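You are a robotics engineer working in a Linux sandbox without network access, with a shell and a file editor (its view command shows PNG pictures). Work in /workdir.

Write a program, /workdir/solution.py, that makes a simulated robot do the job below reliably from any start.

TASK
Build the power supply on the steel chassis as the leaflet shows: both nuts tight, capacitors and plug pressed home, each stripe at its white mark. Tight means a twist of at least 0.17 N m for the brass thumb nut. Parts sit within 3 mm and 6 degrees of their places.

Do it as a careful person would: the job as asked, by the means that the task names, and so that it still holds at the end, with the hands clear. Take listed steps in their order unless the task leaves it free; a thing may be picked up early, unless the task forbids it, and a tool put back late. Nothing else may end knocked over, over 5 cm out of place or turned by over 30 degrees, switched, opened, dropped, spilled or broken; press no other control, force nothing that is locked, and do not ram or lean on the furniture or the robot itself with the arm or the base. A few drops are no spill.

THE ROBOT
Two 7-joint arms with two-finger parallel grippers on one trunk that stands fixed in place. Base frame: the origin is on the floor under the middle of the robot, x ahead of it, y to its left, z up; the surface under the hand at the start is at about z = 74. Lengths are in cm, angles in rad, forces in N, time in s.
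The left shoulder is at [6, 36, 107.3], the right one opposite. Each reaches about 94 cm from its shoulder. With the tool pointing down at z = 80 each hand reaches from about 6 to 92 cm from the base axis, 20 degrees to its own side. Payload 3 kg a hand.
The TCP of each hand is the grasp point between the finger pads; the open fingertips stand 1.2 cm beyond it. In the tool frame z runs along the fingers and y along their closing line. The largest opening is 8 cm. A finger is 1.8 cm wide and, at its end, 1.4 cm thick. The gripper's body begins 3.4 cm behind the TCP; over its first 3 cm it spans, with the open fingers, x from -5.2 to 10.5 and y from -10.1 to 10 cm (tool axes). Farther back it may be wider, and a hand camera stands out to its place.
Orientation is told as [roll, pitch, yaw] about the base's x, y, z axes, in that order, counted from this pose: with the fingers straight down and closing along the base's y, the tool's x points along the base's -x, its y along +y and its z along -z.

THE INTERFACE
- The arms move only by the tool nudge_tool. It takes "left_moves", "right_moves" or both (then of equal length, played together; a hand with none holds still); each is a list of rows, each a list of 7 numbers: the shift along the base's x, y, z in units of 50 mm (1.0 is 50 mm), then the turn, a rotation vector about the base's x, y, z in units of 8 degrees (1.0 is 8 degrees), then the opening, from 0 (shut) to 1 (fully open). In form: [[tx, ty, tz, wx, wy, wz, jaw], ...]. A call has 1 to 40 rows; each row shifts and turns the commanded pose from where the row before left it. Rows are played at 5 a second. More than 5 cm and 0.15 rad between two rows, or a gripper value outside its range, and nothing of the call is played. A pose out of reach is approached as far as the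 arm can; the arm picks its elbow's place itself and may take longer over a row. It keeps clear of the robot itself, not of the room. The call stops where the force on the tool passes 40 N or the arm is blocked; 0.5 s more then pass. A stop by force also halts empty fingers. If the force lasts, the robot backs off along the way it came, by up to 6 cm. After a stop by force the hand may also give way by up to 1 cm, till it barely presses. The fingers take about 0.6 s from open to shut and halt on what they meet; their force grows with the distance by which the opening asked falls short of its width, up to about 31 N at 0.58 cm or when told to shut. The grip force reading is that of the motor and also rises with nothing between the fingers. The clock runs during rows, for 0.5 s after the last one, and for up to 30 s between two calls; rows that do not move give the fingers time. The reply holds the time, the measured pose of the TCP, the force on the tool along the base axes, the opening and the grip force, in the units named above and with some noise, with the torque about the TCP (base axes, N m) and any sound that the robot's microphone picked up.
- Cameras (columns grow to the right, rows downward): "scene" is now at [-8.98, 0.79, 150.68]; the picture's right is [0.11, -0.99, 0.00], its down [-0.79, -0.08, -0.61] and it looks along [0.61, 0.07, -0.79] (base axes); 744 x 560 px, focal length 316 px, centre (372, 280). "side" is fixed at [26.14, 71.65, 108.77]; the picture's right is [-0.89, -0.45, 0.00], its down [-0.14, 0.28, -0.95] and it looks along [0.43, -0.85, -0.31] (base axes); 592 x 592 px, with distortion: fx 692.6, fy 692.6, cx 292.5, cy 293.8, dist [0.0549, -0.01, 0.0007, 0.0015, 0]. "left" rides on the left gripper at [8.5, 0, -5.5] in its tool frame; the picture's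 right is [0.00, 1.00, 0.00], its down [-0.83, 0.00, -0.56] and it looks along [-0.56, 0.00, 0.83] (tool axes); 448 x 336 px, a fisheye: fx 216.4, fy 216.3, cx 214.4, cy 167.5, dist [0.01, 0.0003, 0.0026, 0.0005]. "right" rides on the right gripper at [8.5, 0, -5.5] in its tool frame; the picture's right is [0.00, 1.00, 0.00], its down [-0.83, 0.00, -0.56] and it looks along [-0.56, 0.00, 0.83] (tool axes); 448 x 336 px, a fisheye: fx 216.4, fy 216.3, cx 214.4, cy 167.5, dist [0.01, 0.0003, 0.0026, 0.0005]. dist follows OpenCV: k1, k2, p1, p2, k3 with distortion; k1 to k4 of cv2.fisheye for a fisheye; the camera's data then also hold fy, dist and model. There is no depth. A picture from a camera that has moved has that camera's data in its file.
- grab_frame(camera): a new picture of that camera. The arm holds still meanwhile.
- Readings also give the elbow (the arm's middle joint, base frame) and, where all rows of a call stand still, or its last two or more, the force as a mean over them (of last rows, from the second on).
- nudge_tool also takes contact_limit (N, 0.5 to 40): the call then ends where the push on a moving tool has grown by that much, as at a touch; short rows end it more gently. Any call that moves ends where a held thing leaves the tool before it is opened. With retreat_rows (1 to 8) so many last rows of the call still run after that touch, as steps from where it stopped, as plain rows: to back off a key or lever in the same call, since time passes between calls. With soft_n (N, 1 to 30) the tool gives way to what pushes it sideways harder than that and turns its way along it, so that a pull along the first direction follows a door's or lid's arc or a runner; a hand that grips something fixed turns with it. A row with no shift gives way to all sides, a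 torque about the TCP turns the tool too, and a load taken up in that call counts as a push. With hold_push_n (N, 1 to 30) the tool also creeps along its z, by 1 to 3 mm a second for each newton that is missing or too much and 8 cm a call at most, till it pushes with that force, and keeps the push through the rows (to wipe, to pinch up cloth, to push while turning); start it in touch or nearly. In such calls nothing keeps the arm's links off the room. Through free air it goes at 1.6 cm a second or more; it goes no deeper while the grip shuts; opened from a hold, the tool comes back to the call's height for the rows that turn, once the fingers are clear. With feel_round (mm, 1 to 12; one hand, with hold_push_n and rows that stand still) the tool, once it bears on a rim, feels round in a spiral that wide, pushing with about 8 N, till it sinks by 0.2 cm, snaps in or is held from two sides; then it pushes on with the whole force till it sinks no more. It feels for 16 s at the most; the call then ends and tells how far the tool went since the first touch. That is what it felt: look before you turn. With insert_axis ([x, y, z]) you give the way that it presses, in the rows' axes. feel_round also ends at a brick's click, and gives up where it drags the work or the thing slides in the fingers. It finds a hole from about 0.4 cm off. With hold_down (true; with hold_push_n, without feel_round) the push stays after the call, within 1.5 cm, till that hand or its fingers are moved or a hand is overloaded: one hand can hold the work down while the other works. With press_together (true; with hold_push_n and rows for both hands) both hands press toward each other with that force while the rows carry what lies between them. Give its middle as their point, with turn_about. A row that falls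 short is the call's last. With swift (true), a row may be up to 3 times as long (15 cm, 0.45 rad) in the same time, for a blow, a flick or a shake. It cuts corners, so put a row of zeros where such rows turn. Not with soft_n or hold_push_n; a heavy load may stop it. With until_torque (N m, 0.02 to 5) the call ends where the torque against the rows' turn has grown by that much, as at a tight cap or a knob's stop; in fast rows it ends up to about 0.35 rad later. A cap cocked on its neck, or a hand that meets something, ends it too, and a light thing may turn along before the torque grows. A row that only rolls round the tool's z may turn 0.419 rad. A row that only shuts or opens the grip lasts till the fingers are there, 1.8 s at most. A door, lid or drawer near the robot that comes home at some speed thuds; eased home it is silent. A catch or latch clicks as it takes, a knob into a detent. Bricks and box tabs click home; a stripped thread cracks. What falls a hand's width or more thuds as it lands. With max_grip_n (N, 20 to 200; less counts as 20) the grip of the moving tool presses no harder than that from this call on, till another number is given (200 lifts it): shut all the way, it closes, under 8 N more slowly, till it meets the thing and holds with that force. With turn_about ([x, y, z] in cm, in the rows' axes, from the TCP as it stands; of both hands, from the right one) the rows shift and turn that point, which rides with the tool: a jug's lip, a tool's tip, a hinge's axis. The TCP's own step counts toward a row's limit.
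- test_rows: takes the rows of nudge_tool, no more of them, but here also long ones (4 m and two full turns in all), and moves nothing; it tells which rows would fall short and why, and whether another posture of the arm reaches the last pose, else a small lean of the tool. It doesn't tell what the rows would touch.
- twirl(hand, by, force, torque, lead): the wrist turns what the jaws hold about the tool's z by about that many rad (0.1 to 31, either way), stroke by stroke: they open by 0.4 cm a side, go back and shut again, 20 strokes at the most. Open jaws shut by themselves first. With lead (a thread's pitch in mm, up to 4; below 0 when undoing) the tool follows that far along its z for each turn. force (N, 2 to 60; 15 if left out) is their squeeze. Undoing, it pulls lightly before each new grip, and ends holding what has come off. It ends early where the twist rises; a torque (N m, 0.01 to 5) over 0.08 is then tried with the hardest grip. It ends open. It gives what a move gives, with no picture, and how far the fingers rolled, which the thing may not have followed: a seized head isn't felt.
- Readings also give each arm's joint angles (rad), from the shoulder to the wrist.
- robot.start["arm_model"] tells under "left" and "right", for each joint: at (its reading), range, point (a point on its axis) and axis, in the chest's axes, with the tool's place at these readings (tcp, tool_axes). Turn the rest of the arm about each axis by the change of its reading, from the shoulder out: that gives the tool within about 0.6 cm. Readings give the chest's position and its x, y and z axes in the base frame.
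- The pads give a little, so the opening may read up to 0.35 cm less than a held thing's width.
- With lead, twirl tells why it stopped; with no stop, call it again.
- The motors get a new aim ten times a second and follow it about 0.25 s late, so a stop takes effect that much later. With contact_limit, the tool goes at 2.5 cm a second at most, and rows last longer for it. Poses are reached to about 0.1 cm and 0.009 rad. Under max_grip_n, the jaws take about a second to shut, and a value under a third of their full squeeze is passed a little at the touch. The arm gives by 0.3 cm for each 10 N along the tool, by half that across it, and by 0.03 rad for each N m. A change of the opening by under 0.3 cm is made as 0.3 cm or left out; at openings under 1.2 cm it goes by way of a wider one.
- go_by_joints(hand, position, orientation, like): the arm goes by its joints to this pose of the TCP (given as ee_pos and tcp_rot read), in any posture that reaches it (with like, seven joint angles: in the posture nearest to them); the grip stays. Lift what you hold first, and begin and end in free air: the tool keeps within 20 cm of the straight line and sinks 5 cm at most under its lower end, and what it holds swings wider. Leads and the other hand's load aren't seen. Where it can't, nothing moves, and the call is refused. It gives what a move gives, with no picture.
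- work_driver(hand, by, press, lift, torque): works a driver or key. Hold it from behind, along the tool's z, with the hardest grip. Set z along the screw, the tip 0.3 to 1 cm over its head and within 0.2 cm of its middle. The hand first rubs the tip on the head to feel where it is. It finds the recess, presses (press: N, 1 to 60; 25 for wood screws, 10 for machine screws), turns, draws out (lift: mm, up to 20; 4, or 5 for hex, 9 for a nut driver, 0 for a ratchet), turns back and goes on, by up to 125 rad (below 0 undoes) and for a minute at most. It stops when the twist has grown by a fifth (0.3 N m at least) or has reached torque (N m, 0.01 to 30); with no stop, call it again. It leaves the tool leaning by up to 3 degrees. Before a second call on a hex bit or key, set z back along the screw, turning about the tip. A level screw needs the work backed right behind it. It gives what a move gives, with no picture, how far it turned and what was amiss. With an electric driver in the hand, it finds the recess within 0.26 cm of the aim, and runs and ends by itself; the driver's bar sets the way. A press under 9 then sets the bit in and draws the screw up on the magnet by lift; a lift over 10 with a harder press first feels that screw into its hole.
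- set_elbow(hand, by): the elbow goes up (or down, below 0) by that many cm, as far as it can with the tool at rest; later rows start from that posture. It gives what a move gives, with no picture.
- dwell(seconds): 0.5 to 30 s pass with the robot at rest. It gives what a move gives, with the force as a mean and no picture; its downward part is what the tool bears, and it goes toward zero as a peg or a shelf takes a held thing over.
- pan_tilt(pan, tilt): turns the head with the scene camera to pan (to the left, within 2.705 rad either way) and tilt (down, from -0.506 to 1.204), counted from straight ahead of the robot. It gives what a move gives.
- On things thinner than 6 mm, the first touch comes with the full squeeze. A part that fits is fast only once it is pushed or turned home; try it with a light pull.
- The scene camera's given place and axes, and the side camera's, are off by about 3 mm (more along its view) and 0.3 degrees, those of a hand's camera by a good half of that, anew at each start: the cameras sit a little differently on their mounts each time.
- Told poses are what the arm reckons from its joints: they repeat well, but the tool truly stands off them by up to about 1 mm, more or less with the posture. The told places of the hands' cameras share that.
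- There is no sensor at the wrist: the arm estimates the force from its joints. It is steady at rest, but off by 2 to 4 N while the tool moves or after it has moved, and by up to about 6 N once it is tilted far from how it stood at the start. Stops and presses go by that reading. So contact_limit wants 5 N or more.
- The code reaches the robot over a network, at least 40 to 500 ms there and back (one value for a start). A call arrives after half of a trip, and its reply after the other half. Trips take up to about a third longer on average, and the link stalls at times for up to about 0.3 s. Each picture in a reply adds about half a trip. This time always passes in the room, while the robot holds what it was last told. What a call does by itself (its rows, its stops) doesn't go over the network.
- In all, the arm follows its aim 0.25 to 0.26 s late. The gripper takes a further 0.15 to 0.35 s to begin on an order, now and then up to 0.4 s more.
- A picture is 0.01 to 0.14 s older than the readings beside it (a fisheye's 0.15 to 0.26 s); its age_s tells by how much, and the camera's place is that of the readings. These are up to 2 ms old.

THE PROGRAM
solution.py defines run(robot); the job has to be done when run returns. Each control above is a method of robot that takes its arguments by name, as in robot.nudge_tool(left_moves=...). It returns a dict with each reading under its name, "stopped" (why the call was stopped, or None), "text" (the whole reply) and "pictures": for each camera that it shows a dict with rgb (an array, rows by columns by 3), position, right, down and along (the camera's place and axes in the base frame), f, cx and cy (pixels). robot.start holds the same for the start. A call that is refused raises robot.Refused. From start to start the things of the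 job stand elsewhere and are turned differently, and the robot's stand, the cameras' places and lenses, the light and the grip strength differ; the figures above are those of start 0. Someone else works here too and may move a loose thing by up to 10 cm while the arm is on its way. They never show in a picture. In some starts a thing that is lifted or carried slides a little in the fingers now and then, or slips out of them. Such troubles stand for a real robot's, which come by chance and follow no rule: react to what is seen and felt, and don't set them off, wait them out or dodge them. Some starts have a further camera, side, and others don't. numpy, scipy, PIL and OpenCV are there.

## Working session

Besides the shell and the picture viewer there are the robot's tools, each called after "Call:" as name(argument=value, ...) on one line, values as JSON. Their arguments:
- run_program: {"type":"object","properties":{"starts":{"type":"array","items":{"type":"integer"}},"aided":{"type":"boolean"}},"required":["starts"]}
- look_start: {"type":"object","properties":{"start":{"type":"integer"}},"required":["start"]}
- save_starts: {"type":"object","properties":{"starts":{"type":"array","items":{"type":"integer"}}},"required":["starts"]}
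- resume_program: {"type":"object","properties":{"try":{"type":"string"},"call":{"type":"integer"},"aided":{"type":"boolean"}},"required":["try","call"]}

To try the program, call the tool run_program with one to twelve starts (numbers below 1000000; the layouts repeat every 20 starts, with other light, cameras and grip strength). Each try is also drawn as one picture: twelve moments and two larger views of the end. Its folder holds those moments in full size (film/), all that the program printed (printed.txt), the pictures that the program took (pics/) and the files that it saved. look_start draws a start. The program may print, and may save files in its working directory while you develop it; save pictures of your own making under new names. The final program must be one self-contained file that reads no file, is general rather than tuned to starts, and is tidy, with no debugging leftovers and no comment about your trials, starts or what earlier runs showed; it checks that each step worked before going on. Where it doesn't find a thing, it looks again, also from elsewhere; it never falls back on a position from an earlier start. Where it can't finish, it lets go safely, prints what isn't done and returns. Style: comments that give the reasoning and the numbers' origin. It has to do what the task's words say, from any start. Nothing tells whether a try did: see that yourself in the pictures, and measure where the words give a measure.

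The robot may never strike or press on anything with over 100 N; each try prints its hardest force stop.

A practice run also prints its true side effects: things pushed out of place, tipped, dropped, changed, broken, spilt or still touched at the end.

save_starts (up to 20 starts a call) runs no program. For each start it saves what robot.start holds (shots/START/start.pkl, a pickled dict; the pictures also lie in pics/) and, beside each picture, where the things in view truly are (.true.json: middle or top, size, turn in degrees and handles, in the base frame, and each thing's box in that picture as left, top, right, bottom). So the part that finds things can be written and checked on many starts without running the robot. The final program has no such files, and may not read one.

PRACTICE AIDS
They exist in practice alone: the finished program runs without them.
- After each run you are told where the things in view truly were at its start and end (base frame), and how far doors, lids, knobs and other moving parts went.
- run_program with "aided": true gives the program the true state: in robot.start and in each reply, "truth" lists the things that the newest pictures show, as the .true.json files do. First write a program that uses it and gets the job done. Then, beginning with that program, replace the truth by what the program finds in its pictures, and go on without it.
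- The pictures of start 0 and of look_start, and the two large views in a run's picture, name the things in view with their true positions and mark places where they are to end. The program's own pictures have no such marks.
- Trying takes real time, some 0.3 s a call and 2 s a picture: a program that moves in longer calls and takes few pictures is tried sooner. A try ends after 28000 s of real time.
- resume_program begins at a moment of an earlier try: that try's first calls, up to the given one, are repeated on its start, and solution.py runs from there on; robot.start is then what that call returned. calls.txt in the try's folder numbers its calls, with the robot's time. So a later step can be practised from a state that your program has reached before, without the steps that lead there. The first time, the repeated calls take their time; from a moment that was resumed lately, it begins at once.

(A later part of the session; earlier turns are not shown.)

```bash
cd /workdir && cat src/80_job.py | head -420
```

```text
# ---------------------------------------------------------------------------- the job

# A point in the tool's axes that the camera sees from 13 cm, only 15 degrees off the vertical,
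# so that a doubt about its height hardly matters, and clear of anything that the fingers hold.
SIGHT = 5.1, 0, 7.1
TIGHT = 0.17    # N m, as the task asks


def yaw_of(tool):
    return heading(tool, 1) - np.pi / 2


class Job:
    def __init__(self, robot):
        self.robot, self.bench = robot, Bench()
        self.hands = self.left, self.right = Hand(robot, "left"), Hand(robot, "right")
        self.setbacks, self.block_oriented = 0, False

    # ---- getting about

    def cross(self, hand, target):
        """Up, across, and down to the target or as near above it as is well clear of everything.
        Tells whether the hand got over the target."""
        room = Room(self.bench, but=hand.part, margin=1.2)
        load = apply(hand.held, hand.part.kind.points) if hand.part else None

        def clear_height(end):
            way = hand.chain.line(at_height(hand.pose, 0), at_height(end, 0), 1, 0.1)
            return room.lack(way, *sorted((hand.jaw, hand.opening)), load).max()

        def go(*targets):
            if hand.move(*targets, stride=2.5 if hand.part else 3.5):
                raise Mishap("the hand met something on its way")

        for _ in range(3):
            start, height = hand.pose, clear_height(target)
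            up, over = (at_height(pose, max(pose[2, 3], height)) for pose in (start, target))
            go(up, up, over)
            if not hand.raise_elbow() and (hand.is_at(over) or hand.is_at(start)):
                break
        arrived, height = hand.is_at(over), max(clear_height(hand.pose), target[2, 3])
        if height < hand.pose[2, 3] - 1:
            go(at_height(hand.pose, height))
        return arrived

    def park(self, hand):
        if not hand.parked:
            spot = placed(DOWN, [31, 60 if hand is self.left else -60, 25])
            if not self.cross(hand, spot) or abs(hand.joints[2]) > 0.7:
                trace("UNWIND", hand, hand.joints)
                hand.unwind(spot)
            hand.parked = True

    def travel(self, hand, target):
        """Only one hand is over the mat at a time."""
        self.park(self.right if hand is self.left else self.left)
        hand.parked = False
        return self.cross(hand, target)

    def come_down_to(self, hand, target):
        if not self.travel(hand, target):
            raise Setback("the arm fell short")
        hand.approach(target)

    # ---- looking

    def look_at(self, hand, point, yaw):
        tool = attitude(yaw)
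        self.travel(hand, placed(tool, point - apply(tool, SIGHT)))
        return hand.look()

    def overlook(self, x, y, z=20):
        """A picture from high up, by the hand of that side."""
        hand = self.left if y > 2 else self.right
        hand.jaw = FULL_OPENING
        self.travel(hand, placed(DOWN, [x, y, z]))
        return hand.look()

    def survey(self):
        """Map the bench and find every part. From 20 cm up a picture shows 25 cm each way well."""
        views = [self.overlook(x, y) for x, y in ((55, -28), (55, -7), (37, -7), (37, -28),
                                                  (37, 32), (37, 12), (55, 32), (55, 12))]
        foot = self.bench.map_surroundings(views)
        if foot[0, 3] > 68:
            views += [self.overlook(foot[0, 3] - 5, y) for y in (20, 3)]
        self.bench.search(views, [self.bench.chassis])
        self.find_lost([self.bench.chassis])
        for hand in self.hands:
            table = hand.table
            self.calibrate(hand)
            for view in views:
                if view.side == hand.side:
                    view.camera = raised(view.tool, table - hand.table) @ hand.mount
        self.bench.search(views, self.bench.lost())
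        return True

    def find_lost(self, things):
        """Look again, first where the things were last seen, then all over; each time from new places."""
        def missing():
            return [thing for thing in things if thing.pose is None]

        places = [np.clip(thing.last_seen[:2, 3], [34, -36], [66, 40])
                  for thing in missing() if thing.last_seen is not None]
        ring = self.setbacks + np.arange(3) * FULL_TURN / 3
        rounds = [np.c_[x + 3 + 6 * np.cos(ring), y + 6 * np.sin(ring)] for x, y in places]
        rounds += [[(x, y + 3 * np.cos(ring[0])) for x in (35, 50, 65)] for y in (-32, -16, 0, 18, 36)]
        views = []
        for places in rounds:
            if missing():
                views += [self.overlook(x, y, 16) for x, y in places]
                self.bench.search(views, missing(), fallen=True, least=CONVINCING if places is rounds[-1] else SURE)
        if missing():
            raise Setback(f"the {missing()[0].kind.name} was not found")

    def calibrate(self, hand):
        """Find how the camera sits on the hand, and the table's height, by views of the board."""
        chassis, shots = self.bench.chassis, []
        hand.jaw = FULL_OPENING
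        for yaw, lean in (110, 0), (45, 15), (45, -25), (-10, 0), (-100, 0):
            yaw = hand.chain.middle_yaw(chassis.pose) + yaw * DEG * (1 if hand is self.left else -1)
            pose = placed(attitude(yaw, lean * DEG), apply(chassis.pose, [0, 0, 10]))
            if strain(hand, Room(self.bench), [pose]) < np.inf:
                self.travel(hand, pose)
                view = hand.look()
                shots.append((view, self.bench.measure_base(chassis, view, rise=1, tip=0.02)))

        def misses(steps):
            mount, place = stepped(hand.mount, steps[:6]), stepped(chassis.pose, steps[6:])
            # The told mount is good to about 3 mm and 0.2 degrees, and the board is level.
            rows = [steps[:3] / 0.3, steps[3:6] / 0.003, steps[9:11] / 0.001]
            for view, found in shots:
                doubt = inv(found.information + 1e-3 * np.eye(6)) + np.diag([0.02] * 3 + [0.001] * 3) ** 2
                miss = difference(view.tool @ mount @ inv(view.camera) @ found.pose, place)
                rows.append(np.linalg.cholesky(inv(doubt)).T @ miss)
            return np.concatenate(rows)

        solution = least_squares(misses, np.zeros(12), loss="soft_l1", f_scale=2)
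        pose = stepped(chassis.pose, solution.x[6:] * [1, 1, 1, 0, 0, 1])
        hand.mount = stepped(hand.mount, solution.x[:6])
        hand.table += pose[2, 3]
        trace("cal", hand, solution.x[:6], pose[2, 3], solution.cost, len(shots))
        hand.read(hand.reply)
        self.bench.note(chassis, at_height(pose, 0))

    def locate(self, hand, seat, yaw):
        """Measure the seat's base in the posture in which the hand is to work on it."""
        point = seat.pose[:3, 3] if seat.base is self.bench.block else (0, 0, BOARD_TOP)
        view = self.look_at(hand, apply(seat.base.pose, point), yaw)
        if hand.part:
            self.check_hold(hand, view)
        self.bench.measure_base(seat.base, view)

    def orient_block(self):
        """From afar the block looks much the same both ways round."""
        block = self.bench.block
        hand = self.left if block.pose[1, 3] > 2 else self.right
        hand.jaw = FULL_OPENING
        views = [self.look_at(hand, apply(block.pose, [0, y, BLOCK_TOP]), 0) for y in (-4, 4)]
        views = [self.bench.staged(view, block, block.pose) for view in views]
        fits = [[fit_print(BLOCK, at_height(pose, 0), view) for view in views] for pose in ways_round(block.pose, np.pi)]
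        trace("block", *[np.array([f.share, f.gain]) for both in fits for f in both])
        block.pose = max(fits, key=lambda both: sum(found.gain for found in both))[0].pose
        self.block_oriented = True

    # ---- picking up

    def pick(self, part, move):
        """Grip the part as planned, after a look from above and one from close by."""
        hand, grip, planned, kind = move.hand, move.grip, part.pose, part.kind
        hold = inv(planned) @ move.pick
        hand.jaw = min(grip.span() + 2 * move.gap, FULL_OPENING)
        views = [self.look_at(hand, apply(planned, kind.middle), yaw_of(move.pick))]
        pose = self.bench.measure(part, views, [planned], any_heading=kind.period == FULL_TURN)
        change = difference(pose, planned)
        if norm(change[:2]) > 0.8 or norm(change[3:]) > 0.15:
            raise Setback(f"the {kind.name} has moved")
        self.come_down_to(hand, raised(pose @ hold, 3))
        views.append(hand.look())
        pose = self.bench.measure(part, views, [pose], rise=0.02)
        hand.approach(raised(pose @ hold, 0.5))
        hand.settle(pose @ hold, 0.07)
        # For a thin part on a bare top the fingertips have to go right down to that top.
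        deeper = 0.4 if grip.bite(inv(hold)) < 0.3 else 0
        if hand.lower((pose @ hold)[2, 3] - deeper) > 0.3 + deeper:
            raise Mishap(f"the fingers do not get down by the {kind.name}")
        hand.set_jaws(0)
        trace("shut", hand, difference(hand.pose, pose @ hold))
        if not grip.width - 0.5 < hand.opening < grip.span() + 0.2:
            self.bench.note(part, None)
            raise Setback(f"the fingers missed the {kind.name}")
        hand.part, hand.held = part, grip.squeezed(hand.pose, pose)
        hand.as_gripped = hand.look(), hand.held
        trace("grip", part, part.pose)
        hand.move(raised(hand.pose, 1.5), stride=0.4)

    def check_hold(self, hand, view):
        """Follow the part if it slides in the fingers. Tells whether it has since the last look."""
        first_view, held = hand.as_gripped
        slide, found, unmoved = track_slide(hand.part.kind.solids, held, first_view, view)
        if found > unmoved + 0.08:
            held = slide @ held
        change = difference(held, hand.held)
        trace("SLID" if found > unmoved + 0.08 else "hold", hand.part, hand.pose @ held, found, unmoved, *[change][:int(change.any())])
        if found < 0.35:    # in another light over half of the edges are still found
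            raise Setback(f"the {hand.part.kind.name} has turned in the fingers")
        hand.held = held
        hand.read(hand.reply)
        return norm(change[:3]) > 0.1

    # ---- putting down

    def aim(self, hand, grip, goal, entry):
        """Bring the part to just above where it meets its seat. Gives the tool's pose at the seat."""
        room = Room(self.bench, but=hand.part)
        for attempt in range(3):
            seated = goal @ inv(hand.held)
            lack = room.lack(seated, grip.width, grip.width)[0] - allowed_drop(hand.part.kind)
            if lack > 0.25:
                trace("lack", lack)
                raise Setback(f"there is no room to set the {hand.part.kind.name} down as it is held")
            if attempt:
                hand.approach(raised(seated, entry + 0.5))
            else:
                self.come_down_to(hand, raised(seated, entry + 0.7))
            if not self.check_hold(hand, hand.look()):
                break
        hand.approach(raised(seated, entry + 0.25))
        hand.settle(seated)
        return seated

    def feel_in(self, hand, seated, width, push):
        """Feel for the way in. A part that sinks far from the aim has only slipped off the stud."""
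        hand.feel(width, push)
        trace("felt", hand, inv(hand.pose[:3, :3]) @ difference(hand.pose, seated)[:3])
        return apart(hand.pose, seated) < 0.45

    def lay(self, hand, seated, entry):
        hand.lower(seated[2, 3] - 0.4)
        return True

    def stand(self, hand, seated, entry):
        if hand.lower(seated[2, 3] - 0.1) > 0.4:
            self.feel_in(hand, seated, 3, 6)
        return hand.pose[2, 3] < seated[2, 3] + 0.4

    def thread(self, hand, seated, entry):
        tip = seated[2, 3] + entry
        if hand.lower(tip - 0.45) > 0.2 and not self.feel_in(hand, seated, 3, 6):
            return False
        if hand.pose[2, 3] > tip - 0.25:
            return False
        hand.lower(seated[2, 3] + 0.05, stride=0.22)
        return True

    def screw(self, hand, seated, entry):
        """Start the nut by a turn and a half."""
        tip = seated[2, 3] + entry
        if hand.lower(tip - 0.5) > 0.35 and not self.feel_in(hand, seated, 3, 8):
            return False
        trace("nut on", hand, hand.pose[2, 3] - tip)
        hand.part = None
        hand.twirl(3 * np.pi)
        return True

    def press(self, hand, seated, entry):
        """Start the pins in their holes. The pads would slide down the part from about 25 N on."""
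        hand.lower(seated[2, 3] + 0.2)
        trace("pins on", hand, hand.pose[2, 3] - seated[2, 3])
        return self.feel_in(hand, seated, 2, 18) and hand.pose[2, 3] < seated[2, 3] + 0.45

    def let_go(self, hand):
        hand.part = None
        if hand.jaw == 0:
            hand.set_jaws(hand.opening + 2 * RELEASE_GAP + 0.2)     # the pads spring back by 0.2
        hand.move(raised(hand.pose, 3), stride=0.5)

    def inspect(self, hand, part, seat, guesses, yaw):
        """Measure how the part has come to lie, from close by and from above."""
        views = [hand.look(), self.look_at(hand, apply(part.pose, part.kind.middle), yaw)]
        if seat.base is self.bench.chassis:
            self.locate(hand, seat, yaw)
        self.bench.measure(part, views, guesses, rise=0.1, any_heading=part.kind.period == FULL_TURN)

    def carry(self, part, move, seat):
        hand, goal = move.hand, move.goal
        trace("move", part, move, seat)
        on_base = inv(seat.base.pose) @ goal if seat.base else None
        self.pick(part, move)
        part.bound_for = goal
        for _ in range(3):
            if seat.base:
                self.locate(hand, seat, yaw_of(move.place))
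                goal = seat.base.pose @ on_base
            seated = self.aim(hand, move.grip, goal, seat.entry)
            if getattr(self, seat.way)(hand, seated, seat.entry):
                break
            trace("AGAIN", hand)
            hand.move(at_height(hand.pose, seated[2, 3] + seat.entry + 1), stride=0.4)
        else:
            raise Setback(f"the {part.kind.name} does not go in")
        trace("down", hand, inv(hand.pose[:3, :3]) @ difference(hand.pose, seated)[:3])
        guesses = [shift(*difference(hand.pose, seated)[:2], 0) @ goal, part.pose]
        self.let_go(hand)
        self.inspect(hand, part, seat, guesses, yaw_of(seated))

    # ---- making fast

    def reach_for(self, part, seat, height, opening):
        """Bring a hand to just above this height over the seat. Gives the hand, and its pose there."""
        def there(tool):
            return placed(tool, apply(seat.base.pose @ seat.pose, [0, 0, height]))

        room, poses = Room(self.bench, but=part), ways_round(there(DOWN), 0)
        moves = [Move(max(lack, -1), None, None, 0, pose, pose, None)
                 for pose, lack in zip(poses, room.lack(poses, opening, opening)) if lack < 0.2]
        move = best_move(self.hands, room, moves)
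        if not move:
            raise Setback(f"there is no room to work on the {part.kind.name}")
        move.hand.jaw = opening
        self.locate(move.hand, seat, yaw_of(move.pick))
        self.come_down_to(move.hand, raised(there(move.pick), 1))
        return move.hand, there(move.pick)

    def tighten(self, nut, seat):
        """A new grip, right on the stud's axis, keeps the turning from dragging the chassis."""
        height = nut.pose[2, 3] - seat.pose[2, 3] + nut.kind.grips[0].point[2] + 0.1
        hand, pose = self.reach_for(nut, seat, height, 3.6)
        hand.settle(pose)
        hand.lower(pose[2, 3])
        for _ in range(4):
            if hand.twirl(31):
                break
        trace("twirl", hand, hand.pose[2, 3] - pose[2, 3])
        twist = hand.wring()
        self.let_go(hand)
        self.inspect(hand, nut, seat, [seat.base.pose @ seat.pose, nut.pose], yaw_of(pose))
        if twist < TIGHT + 0.03:
            raise Setback("the nut is not tight yet")

    def press_home(self, part, seat):
        """Press with the shut fingertips, harder than the stiffest fit of 25 N needs."""
        hand, home = self.reach_for(part, seat, part.kind.points[:, 2].max() + 1.2, 0)
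        hand.lower(home[2, 3] - 0.3)
        trace("top", hand, hand.pose[2, 3] - home[2, 3])
        hand.stand(10, hold_push_n=30)
        trace("top", hand, hand.pose[2, 3] - home[2, 3])
        hand.move(raised(hand.pose, -0.15), stride=0.05)    # 5 N more, by the arm's give
        trace("top", hand, hand.pose[2, 3] - home[2, 3])
        proud = hand.pose[2, 3] - home[2, 3]
        hand.move(raised(home, 3), stride=0.5)
        if proud > 0.2:     # pins that have not snapped in hold it up by over 0.4 cm
            raise Setback(f"the {part.kind.name} is not home yet")
        part.pose = at_height(part.pose, seat.pose[2, 3])

    # ---- the steps

    def advance(self, part, seat):
        """One move that brings the part nearer to its seat."""
        if seat.way == "press" and tilt(part.pose) > 0.3 and not self.block_oriented:
            self.orient_block()
        part.pose = self.bench.grounded(part)
        plan = Planner(self.bench, self.hands, part, seat).next_move(part.pose)
        if not plan:
            self.bench.note(part, None)
            raise Setback(f"there is no room to grip the {part.kind.name}")
        self.carry(part, *plan)

    def stand_up(self, part, seat):
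        """Tells whether the part is upright; if not, makes a move toward that."""
        if tilt(part.pose) < 0.3:
            return True
        self.advance(part, seat)
        return False

    def install(self, kind, seat):
        """Does the next thing toward having a part of this kind on the seat; tells when it is."""
        def is_set(proud=0.0):
            miss = inv(seat.base.pose @ seat.pose) @ part.pose
            askew = abs(wrap(heading(miss), kind.period)) if kind.period else 0
            if norm(miss[:3, 3]) < 1.5: trace("seated?", miss[:3, 3], askew / DEG, tilt(miss) / DEG)
            return norm(miss[:2, 3]) < 0.3 and miss[2, 3] < 0.3 + proud and max(askew, tilt(miss)) < 5 * DEG

        part = min((thing for thing in self.bench.loose() if thing.kind is kind),
                   key=lambda thing: (tilt(thing.pose) > 0.3, apart(thing.pose, seat.base.pose @ seat.pose)))
        make_fast = {"screw": self.tighten, "press": self.press_home}.get(seat.way)
        if not is_set(seat.entry if make_fast else 0):
            self.advance(part, seat)
            return False
        if make_fast:
            make_fast(part, seat)
        if is_set():
            part.seat = seat.pose
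        return part.seat is not None

    def withdraw(self):
        for hand in self.hands:
            self.park(hand)
        return True

    # ---- setbacks

    def put_back(self, hand):
        """Set the held part down where it came from; a disc, which might miss its peg, on the mat."""
        view, held = hand.as_gripped
        goal = view.tool @ held
        if allowed_drop(hand.part.kind):
            spots = Room(self.bench, but=hand.part).free_spots(self.bench.mat, 1)
            goal = placed(goal, next(spots, goal)[:3, 3])
        hand.move(raised(hand.pose, 1.5), stride=0.4)
        self.come_down_to(hand, raised(goal @ inv(hand.held), 2))
        hand.lower(hand.pose[2, 3] - 2.3)

    def recover(self, setback):
        """Hands empty and up. What was held, or may have been moved, has to be found anew."""
        self.setbacks, self.block_oriented = self.setbacks + 1, False
        for hand in (hand for hand in self.hands if not hand.parked):
            hand.rest(1)
            doubtful = [thing for thing in self.bench.loose() if thing is hand.part
```

```bash
cd /workdir && sed -n 420,470p src/80_job.py; cat src/60_bench.py; cat dev/hooks.py dev/tr.py dev/mk.sh
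```

```text
            doubtful = [thing for thing in self.bench.loose() if thing is hand.part
                        or isinstance(setback, Mishap) and apart(thing.pose, hand.pose) < 15]
            if hand.part and hand.opening > EMPTY:
                with suppress(Setback):
                    self.put_back(hand)
            self.let_go(hand)
            for thing in doubtful:
                self.bench.note(thing, None)

    def persist(self, step, needed=()):
        """Repeat a step till it tells that it is done. The needed things are first found, if lost."""
        allowed = self.setbacks + 7
        for _ in range(20):
            try:
                self.find_lost(needed)
                if step():
                    return True
            except (Setback, self.robot.Refused, np.linalg.LinAlgError) as setback:
                print(f"Setback: {setback}.")
                self.recover(setback)
                if self.setbacks > allowed:
                    break
        return False

    def build(self):
        todo, things = steps(self.bench.chassis), self.bench.things
        going = self.persist(self.survey)
        while todo and going:
            kind, seat = todo[0]
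            if seat.way == "press":
                # Righting a part takes room, of which there is most before the board is filled.
                for part in sorted(self.bench.loose(), key=lambda thing: thing.pose[0, 3]):
                    self.persist(partial(self.stand_up, part, seat), things)
            going = skip(11 - len(todo)) or self.persist(partial(self.install, kind, seat), things)
            if going:
                todo.pop(0)
        self.persist(self.withdraw)
        print("Not fitted: " + ", ".join(kind.name for kind, _ in todo) if todo else "The power supply is built.")


def run(robot):
    Job(robot).build()


# ---------------------------------------------------------------------------- the bench

class Thing:
    """One piece of the kit. Its pose is None while it is not known, its seat till it is fitted;
    bound_for is where it was last being taken."""

    def __init__(self, kind):
        self.kind = kind
        self.pose = self.last_seen = self.bound_for = self.seat = None

    def peg(self):
        """A loose disc up in the air lies on a peg of the peg board: that peg and its share of board."""
        on_peg = self.kind in (RUBBER_DISC, STEEL_DISC) and abs(self.pose[2, 3] - PEG_TOP) < 0.55
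        return [rod("board", 5, (-PEG_TOP, -1)), rod("peg", 1.2, (-1, 0))] if on_peg else []


CONVINCING, SURE = 0.55, 0.7    # true sightings mostly score over 0.8, look-alikes under 0.5


class Bench:
    """Where everything is."""

    def __init__(self):
        # In the order of the search: what is found no longer misleads the search for the rest.
        self.things = [Thing(kind) for kind in (
            CHASSIS, TRANSFORMER, CAPACITOR, CAPACITOR, PLUG, RUBBER_DISC, RUBBER_DISC,
            STEEL_DISC, BLOCK, SINK, NUT, NUT, RECTIFIER)]
        self.chassis, self.block = (self.of_kind(kind)[0] for kind in (CHASSIS, BLOCK))
        self.fixtures = np.zeros(MAP.shape[:2], np.float32)
        self.mat = np.ones(MAP.shape[:2], bool)

    def of_kind(self, kind):
        return [thing for thing in self.things if thing.kind is kind]

    def known(self, but=None):
        return [thing for thing in self.things if thing.pose is not None and thing is not but]

    def lost(self):
        return [thing for thing in self.things if thing.pose is None]

    def loose(self):
        return [thing for thing in self.known() if thing.kind.grips and thing.seat is None]

    def note(self, thing, pose):
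        thing.pose, thing.last_seen = pose, thing.pose if pose is None else pose
        if thing is self.chassis and pose is not None:
            for part in self.things:
                if part.seat is not None:
                    part.pose = pose @ part.seat

    def map_surroundings(self, views):
        """Find the mat, and the tall things by it: the leaflet and a neighbour's test rig."""
        self.mat = biggest_patch(cv2.blur(from_above(views, "mat", 0), (9, 9)) > 0.9)
        if not self.mat.any():
            raise Setback("the mat was not found")
        # The rig begins with a blue supply, 10 cm high on a base; no part of the kit shows 50 cm2
        # of blue. Meters stand on its outer side, and a leaflet of their own behind them.
        blue = from_above(views, "blue", 1.5) * (MAP[..., 0] < MAP[self.mat][:, 0].max())
        supply = MAP[biggest_patch(cv2.blur(blue, (7, 7)) > 0.5)]
        if len(supply) * CELL ** 2 > 50:
            outward = np.array([1, np.sign(supply[:, 1].mean())])
            x, y = np.moveaxis(MAP * outward - (supply * outward).min(0) + 0.5, -1, 0)
            self.fixtures = np.clip((x - 8) * LEAFLET_SLOPE, 12, 27) * (x > 0) * (y > 0)
        near_mat = spread_out(self.mat, 10 / CELL) > 0
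        foot = find_leaflet(views, near_mat & (MAP[..., 0] > MAP[self.mat][:, 0].min() + 15))
        if foot is None:
            raise Setback("the leaflet was not found")
        x, y = np.moveaxis((MAP - foot[:2, 3]) @ foot[:2, :2], -1, 0)
        sheet = np.clip(x * LEAFLET_SLOPE, 0, 27) * (abs(y) < LEAFLET_HALF_WIDTH + 0.7)
        self.fixtures = np.maximum(self.fixtures, sheet).astype(np.float32)
        return foot

    def search(self, views, things, fallen=False, least=SURE):
        """Look for lost things in these views; a fallen one may lie any way, on other things."""
        views = [copy(view) for view in views]
        # The table ends 2.5 cm in front of the mat.
        allowed = (spread_out(self.mat, 12 / CELL) > 0) & (self.fixtures < 3)
        allowed &= MAP[..., 0] > MAP[self.mat][:, 0].min() - 2.5
        heights = self.heights()

        def take_out(thing):
            for view in views:
                view.hide(thing.kind.solids + thing.peg(), thing.pose)

        for thing in self.known():
            if thing not in (self.chassis, self.block):
                take_out(thing)
        for thing in things:
            kind, choices = thing.kind, [(thing.kind.rests, allowed)]
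            if fallen:
                lying = [np.eye(4), *(rest for rest in kind.rests if tilt(rest) > 1), *kind.tumbles]
                choices += [([raised(rest, z) for rest in lying], allowed & (spread_out(abs(heights - z) < 0.5, 4) > 0))
                            for z in (0, PLATE_TOP, BOARD_TOP)]
            places = [place for rests, where in choices for place in likely_places(kind, rests, views, where, 6)]
            places += [[pose] for pose in (thing.last_seen, thing.bound_for) if pose is not None]
            found = [identify(kind, guesses, views) for guesses in places]
            best = best_of(found)
            if best and best.score > least:
                self.note(thing, best.pose)
                stamp(self.fixtures, thing.peg(), at_height(thing.pose, PEG_TOP))
                take_out(thing)
            trace("search", thing, found)

    def heights(self, but=None):
        heights = self.fixtures.copy()
        for thing in self.known(but):
            stamp(heights, thing.kind.solids, thing.pose)
        return heights

    def grounded(self, thing):
        """The thing's pose, at just the height of what it rests on if it is near that."""
        if thing in (self.chassis, self.block):
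            return raised(thing.pose, -thing.pose[2, 3])
        points = apply(thing.pose, thing.kind.points)
        foot = thing.pose[2, 3] if tilt(thing.pose) < 0.1 else points[:, 2].min()    # pins go in holes
        gaps = self.heights(but=thing)[cells(points)] - foot
        gap = gaps[abs(gaps).argmin()]
        return raised(thing.pose, gap if abs(gap) < 0.6 else 0)

    def staged(self, view, thing, pose):
        """The view with the other things as its scenery, less the pixels where they hide this one."""
        own = view.faces_and_depth(thing.kind.solids, pose)[1]
        view, nearest = copy(view), np.full_like(own, 1e3)
        for number, other in enumerate(self.known(thing)):
            faces, depth = view.faces_and_depth(other.kind.solids, other.pose)
            view.scenery = np.where(depth < nearest, -faces - 100 * number, view.scenery)
            view.alike = np.where(depth < nearest, thing.kind.colour in other.kind.colours, view.alike)
            nearest = np.minimum(nearest, depth)
        return view.within(spread_out((nearest < own - 0.4) & (own < 1e3), 2) == 0)

    def accept(self, thing, pose, convincing):
        self.note(thing, pose if convincing else None)
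        if not convincing:
            raise Setback(f"the {thing.kind.name} is not where it was")
        return pose

    def measure_base(self, base, view, **options):
        """Bring the pose of the chassis or the block up to date; what stands on it has moved along."""
        for _ in range(3):
            guess = at_height(base.pose, 0)
            found = fit_print(base.kind, guess, self.staged(view, base, guess), **options)
            self.note(base, shift(*found.pose[:2, 3], 0) @ turn(z=heading(found.pose)))
            trace("base", base, found.pose, found.share, difference(found.pose, guess))
            if apart(found.pose, guess) < 0.3:
                break
        self.accept(base, base.pose, found.share > 0.4)
        return found

    def measure(self, part, views, guesses, rise=0.0, any_heading=False):
        """Bring the pose of a part up to date. If it is not there, it counts as lost."""
        kind, views = part.kind, [self.staged(view, part, guesses[0]) for view in views]
        found = best_of(sighting(kind, guess, views, rise) for guess in guesses)
        if any_heading or found.score < 0.8:
            turned = identify(kind, guesses, views, rise)
            found = best_of([found, turned and sighting(kind, turned.pose, views, rise)])
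        pose = nearest_alike(kind, found.pose, guesses[0])
        trace("part", part, pose, found.overlap, found.score, difference(pose, guesses[0]))
        return self.accept(part, pose, found.score > CONVINCING)

# ---- dev hooks
import pickle, time, builtins
_out = None
def print(*a):
    global _out
    _out = _out or open('out.txt', 'w')
    builtins.print(*a, file=_out, flush=True)
np.set_printoptions(precision=3, suppress=True, linewidth=220)
PLAIN = ('stops so far', 'stopped', 'time', 'left_', 'right_', 'chest', 'head pan', 'left joints allow', 'right joints allow')
class Spy:
    def __init__(s, robot):
        s._r = robot; s.start = robot.start; s.Refused = robot.Refused; s.n = 0; s.truth = {}; s.log = []; s.last = robot.start; s.pics = 0
        s.note(robot.start); s.log.append(('start', {}, robot.start))
    def note(s, r):
        for t in r.get('truth', []) or []:
            s.truth.setdefault(t['name'], [])
            s.truth[t['name']] = [u for u in s.truth[t['name']] if norm(np.subtract(u['centre'], t['centre'])) > 1] + [t]
        if 'truth' in r: s.fresh = r['truth']
    def __getattr__(s, name):
        f = getattr(s._r, name)
        def call(**k):
            r = f(**k); s.n += 1; s.note(r); s.log.append((name, k, r))
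            if 'left_ee_pos' in r: s.last = r
            if name == 'grab_frame': s.pics += 1
            extra = [l for l in r['text'].split('\n') if l.strip() and not l.startswith(PLAIN)]
            if (extra or r['stopped']) and name not in ('grab_frame', 'set_elbow'): print(f'   [{s.n} {name} t={r.get("time")}]', (r['stopped'] or '').split('): ')[-1].split('; the comm')[0].replace('the force on the tool changed by as much as was asked', 'touch')[:100], '|', ' / '.join(extra)[:420])
            return r
        return call
    def save(s): pickle.dump(s.log, open('log.pk', 'wb'))
def show(h, tag=''):
    print(f'{tag:14s} #{h.robot.n} t={h.reply["time"]} {h.side[0]} p', h.pose[:3, 3].round(2), 'F', h.force, 'M', h.reply[h.side + '_moment'], 'w', h.opening, 'g', h.reply[h.side + '_grasp_force'])
# ---- dev trace
KN = {'steel chassis': CHASSIS, 'capacitor block': BLOCK, 'rubber disc': RUBBER_DISC, 'steel disc': STEEL_DISC, 'ring transformer': TRANSFORMER, 'finned heat sink': SINK, 'square rectifier': RECTIFIER, 'brass thumb nut': NUT, 'blue capacitor': CAPACITOR, 'orange terminal plug': PLUG}
def fmt(a):
    if isinstance(a, Hand): return f'{a.side[0]} p{fmt(a.pose[:3, 3])} F{a.force} w{a.opening}'
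    if isinstance(a, np.ndarray) and a.ndim == 1: return '[' + ' '.join(f'{x:.2f}'.replace('0.', '.', 1 if abs(x) < 1 else 0) for x in a) + ']'
    if isinstance(a, (float, np.floating)): return f'{a:.2f}'
    return str(a)
def vs(kind, pose):
    c = apply(pose, np.mean(bounds(kind.solids), 0) if kind is not CHASSIS else [-8, 0, 3.1]) + [0, 0, 74]
    T = [t for t in getattr(SPY, 'fresh', []) if KN.get(t['name']) is kind]
    if not T: return fmt(c - [0, 0, 74])
    t = min(T, key=lambda t: norm(t['centre'] - c)); return fmt(c - [0, 0, 74]) + ' err' + fmt(c - t['centre']) + (f' y{t["yaw"]:.0f}' if kind.period else '') + (f' t{t["tilt"]}' if t['tilt'] > 1 else '')
def trace(tag, *a):
    if tag == 'search':
        f = sorted(filter(None, a[1]), key=lambda s: -s.score)
        a = [a[0].kind.name, *([vs(f[0].kind, f[0].pose), 'tilt', round(tilt(f[0].pose) / DEG), np.array([s.score for s in f[:4]])] if f else [])]
    elif tag == 'move':
        p, m, s = a; pl = m.place
        a = ['=====', p.kind.name, m.hand.side, s.way, 'grip', p.kind.grips.index(m.grip), 'gap', m.gap, 'bite', m.grip.bite(inv(pl) @ m.goal), 'cost', m.cost, m.hand.chain.coordinates(m.pick), m.hand.chain.coordinates(pl)]
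    elif tag == 'cal':
        CAL[a[0].side] = a[0].mount, a[0].table; pickle.dump(CAL, open('cal.pk', 'wb')); a = [a[0].side, *a[1:]]
    elif a and isinstance(a[0], Thing): a = [a[0].kind.name[:6], vs(a[0].kind, a[1]), *a[2:]]
    print(f'#{SPY.n}', tag, *map(fmt, a))
CAL = {}
def skip(n): return n in SKIP
_run = run
def run(robot):
    global SPY
    SPY = Spy(robot)
    try: _run(SPY)
    except BaseException:
        import traceback; print(traceback.format_exc()); raise
    finally: SPY.save(); print('END', SPY.n, SPY.pics, SPY.last['time'], time.process_time())
#!/bin/bash
# mk.sh "SKIP tuple" : development build
cd /workdir; (cat src/*.py dev/hooks.py dev/tr.py; echo "SKIP = ${1:-()}"; [ -n "$2" ] && cat $2) > solution.py; python3 -c "exec(open('solution.py').read())"
```

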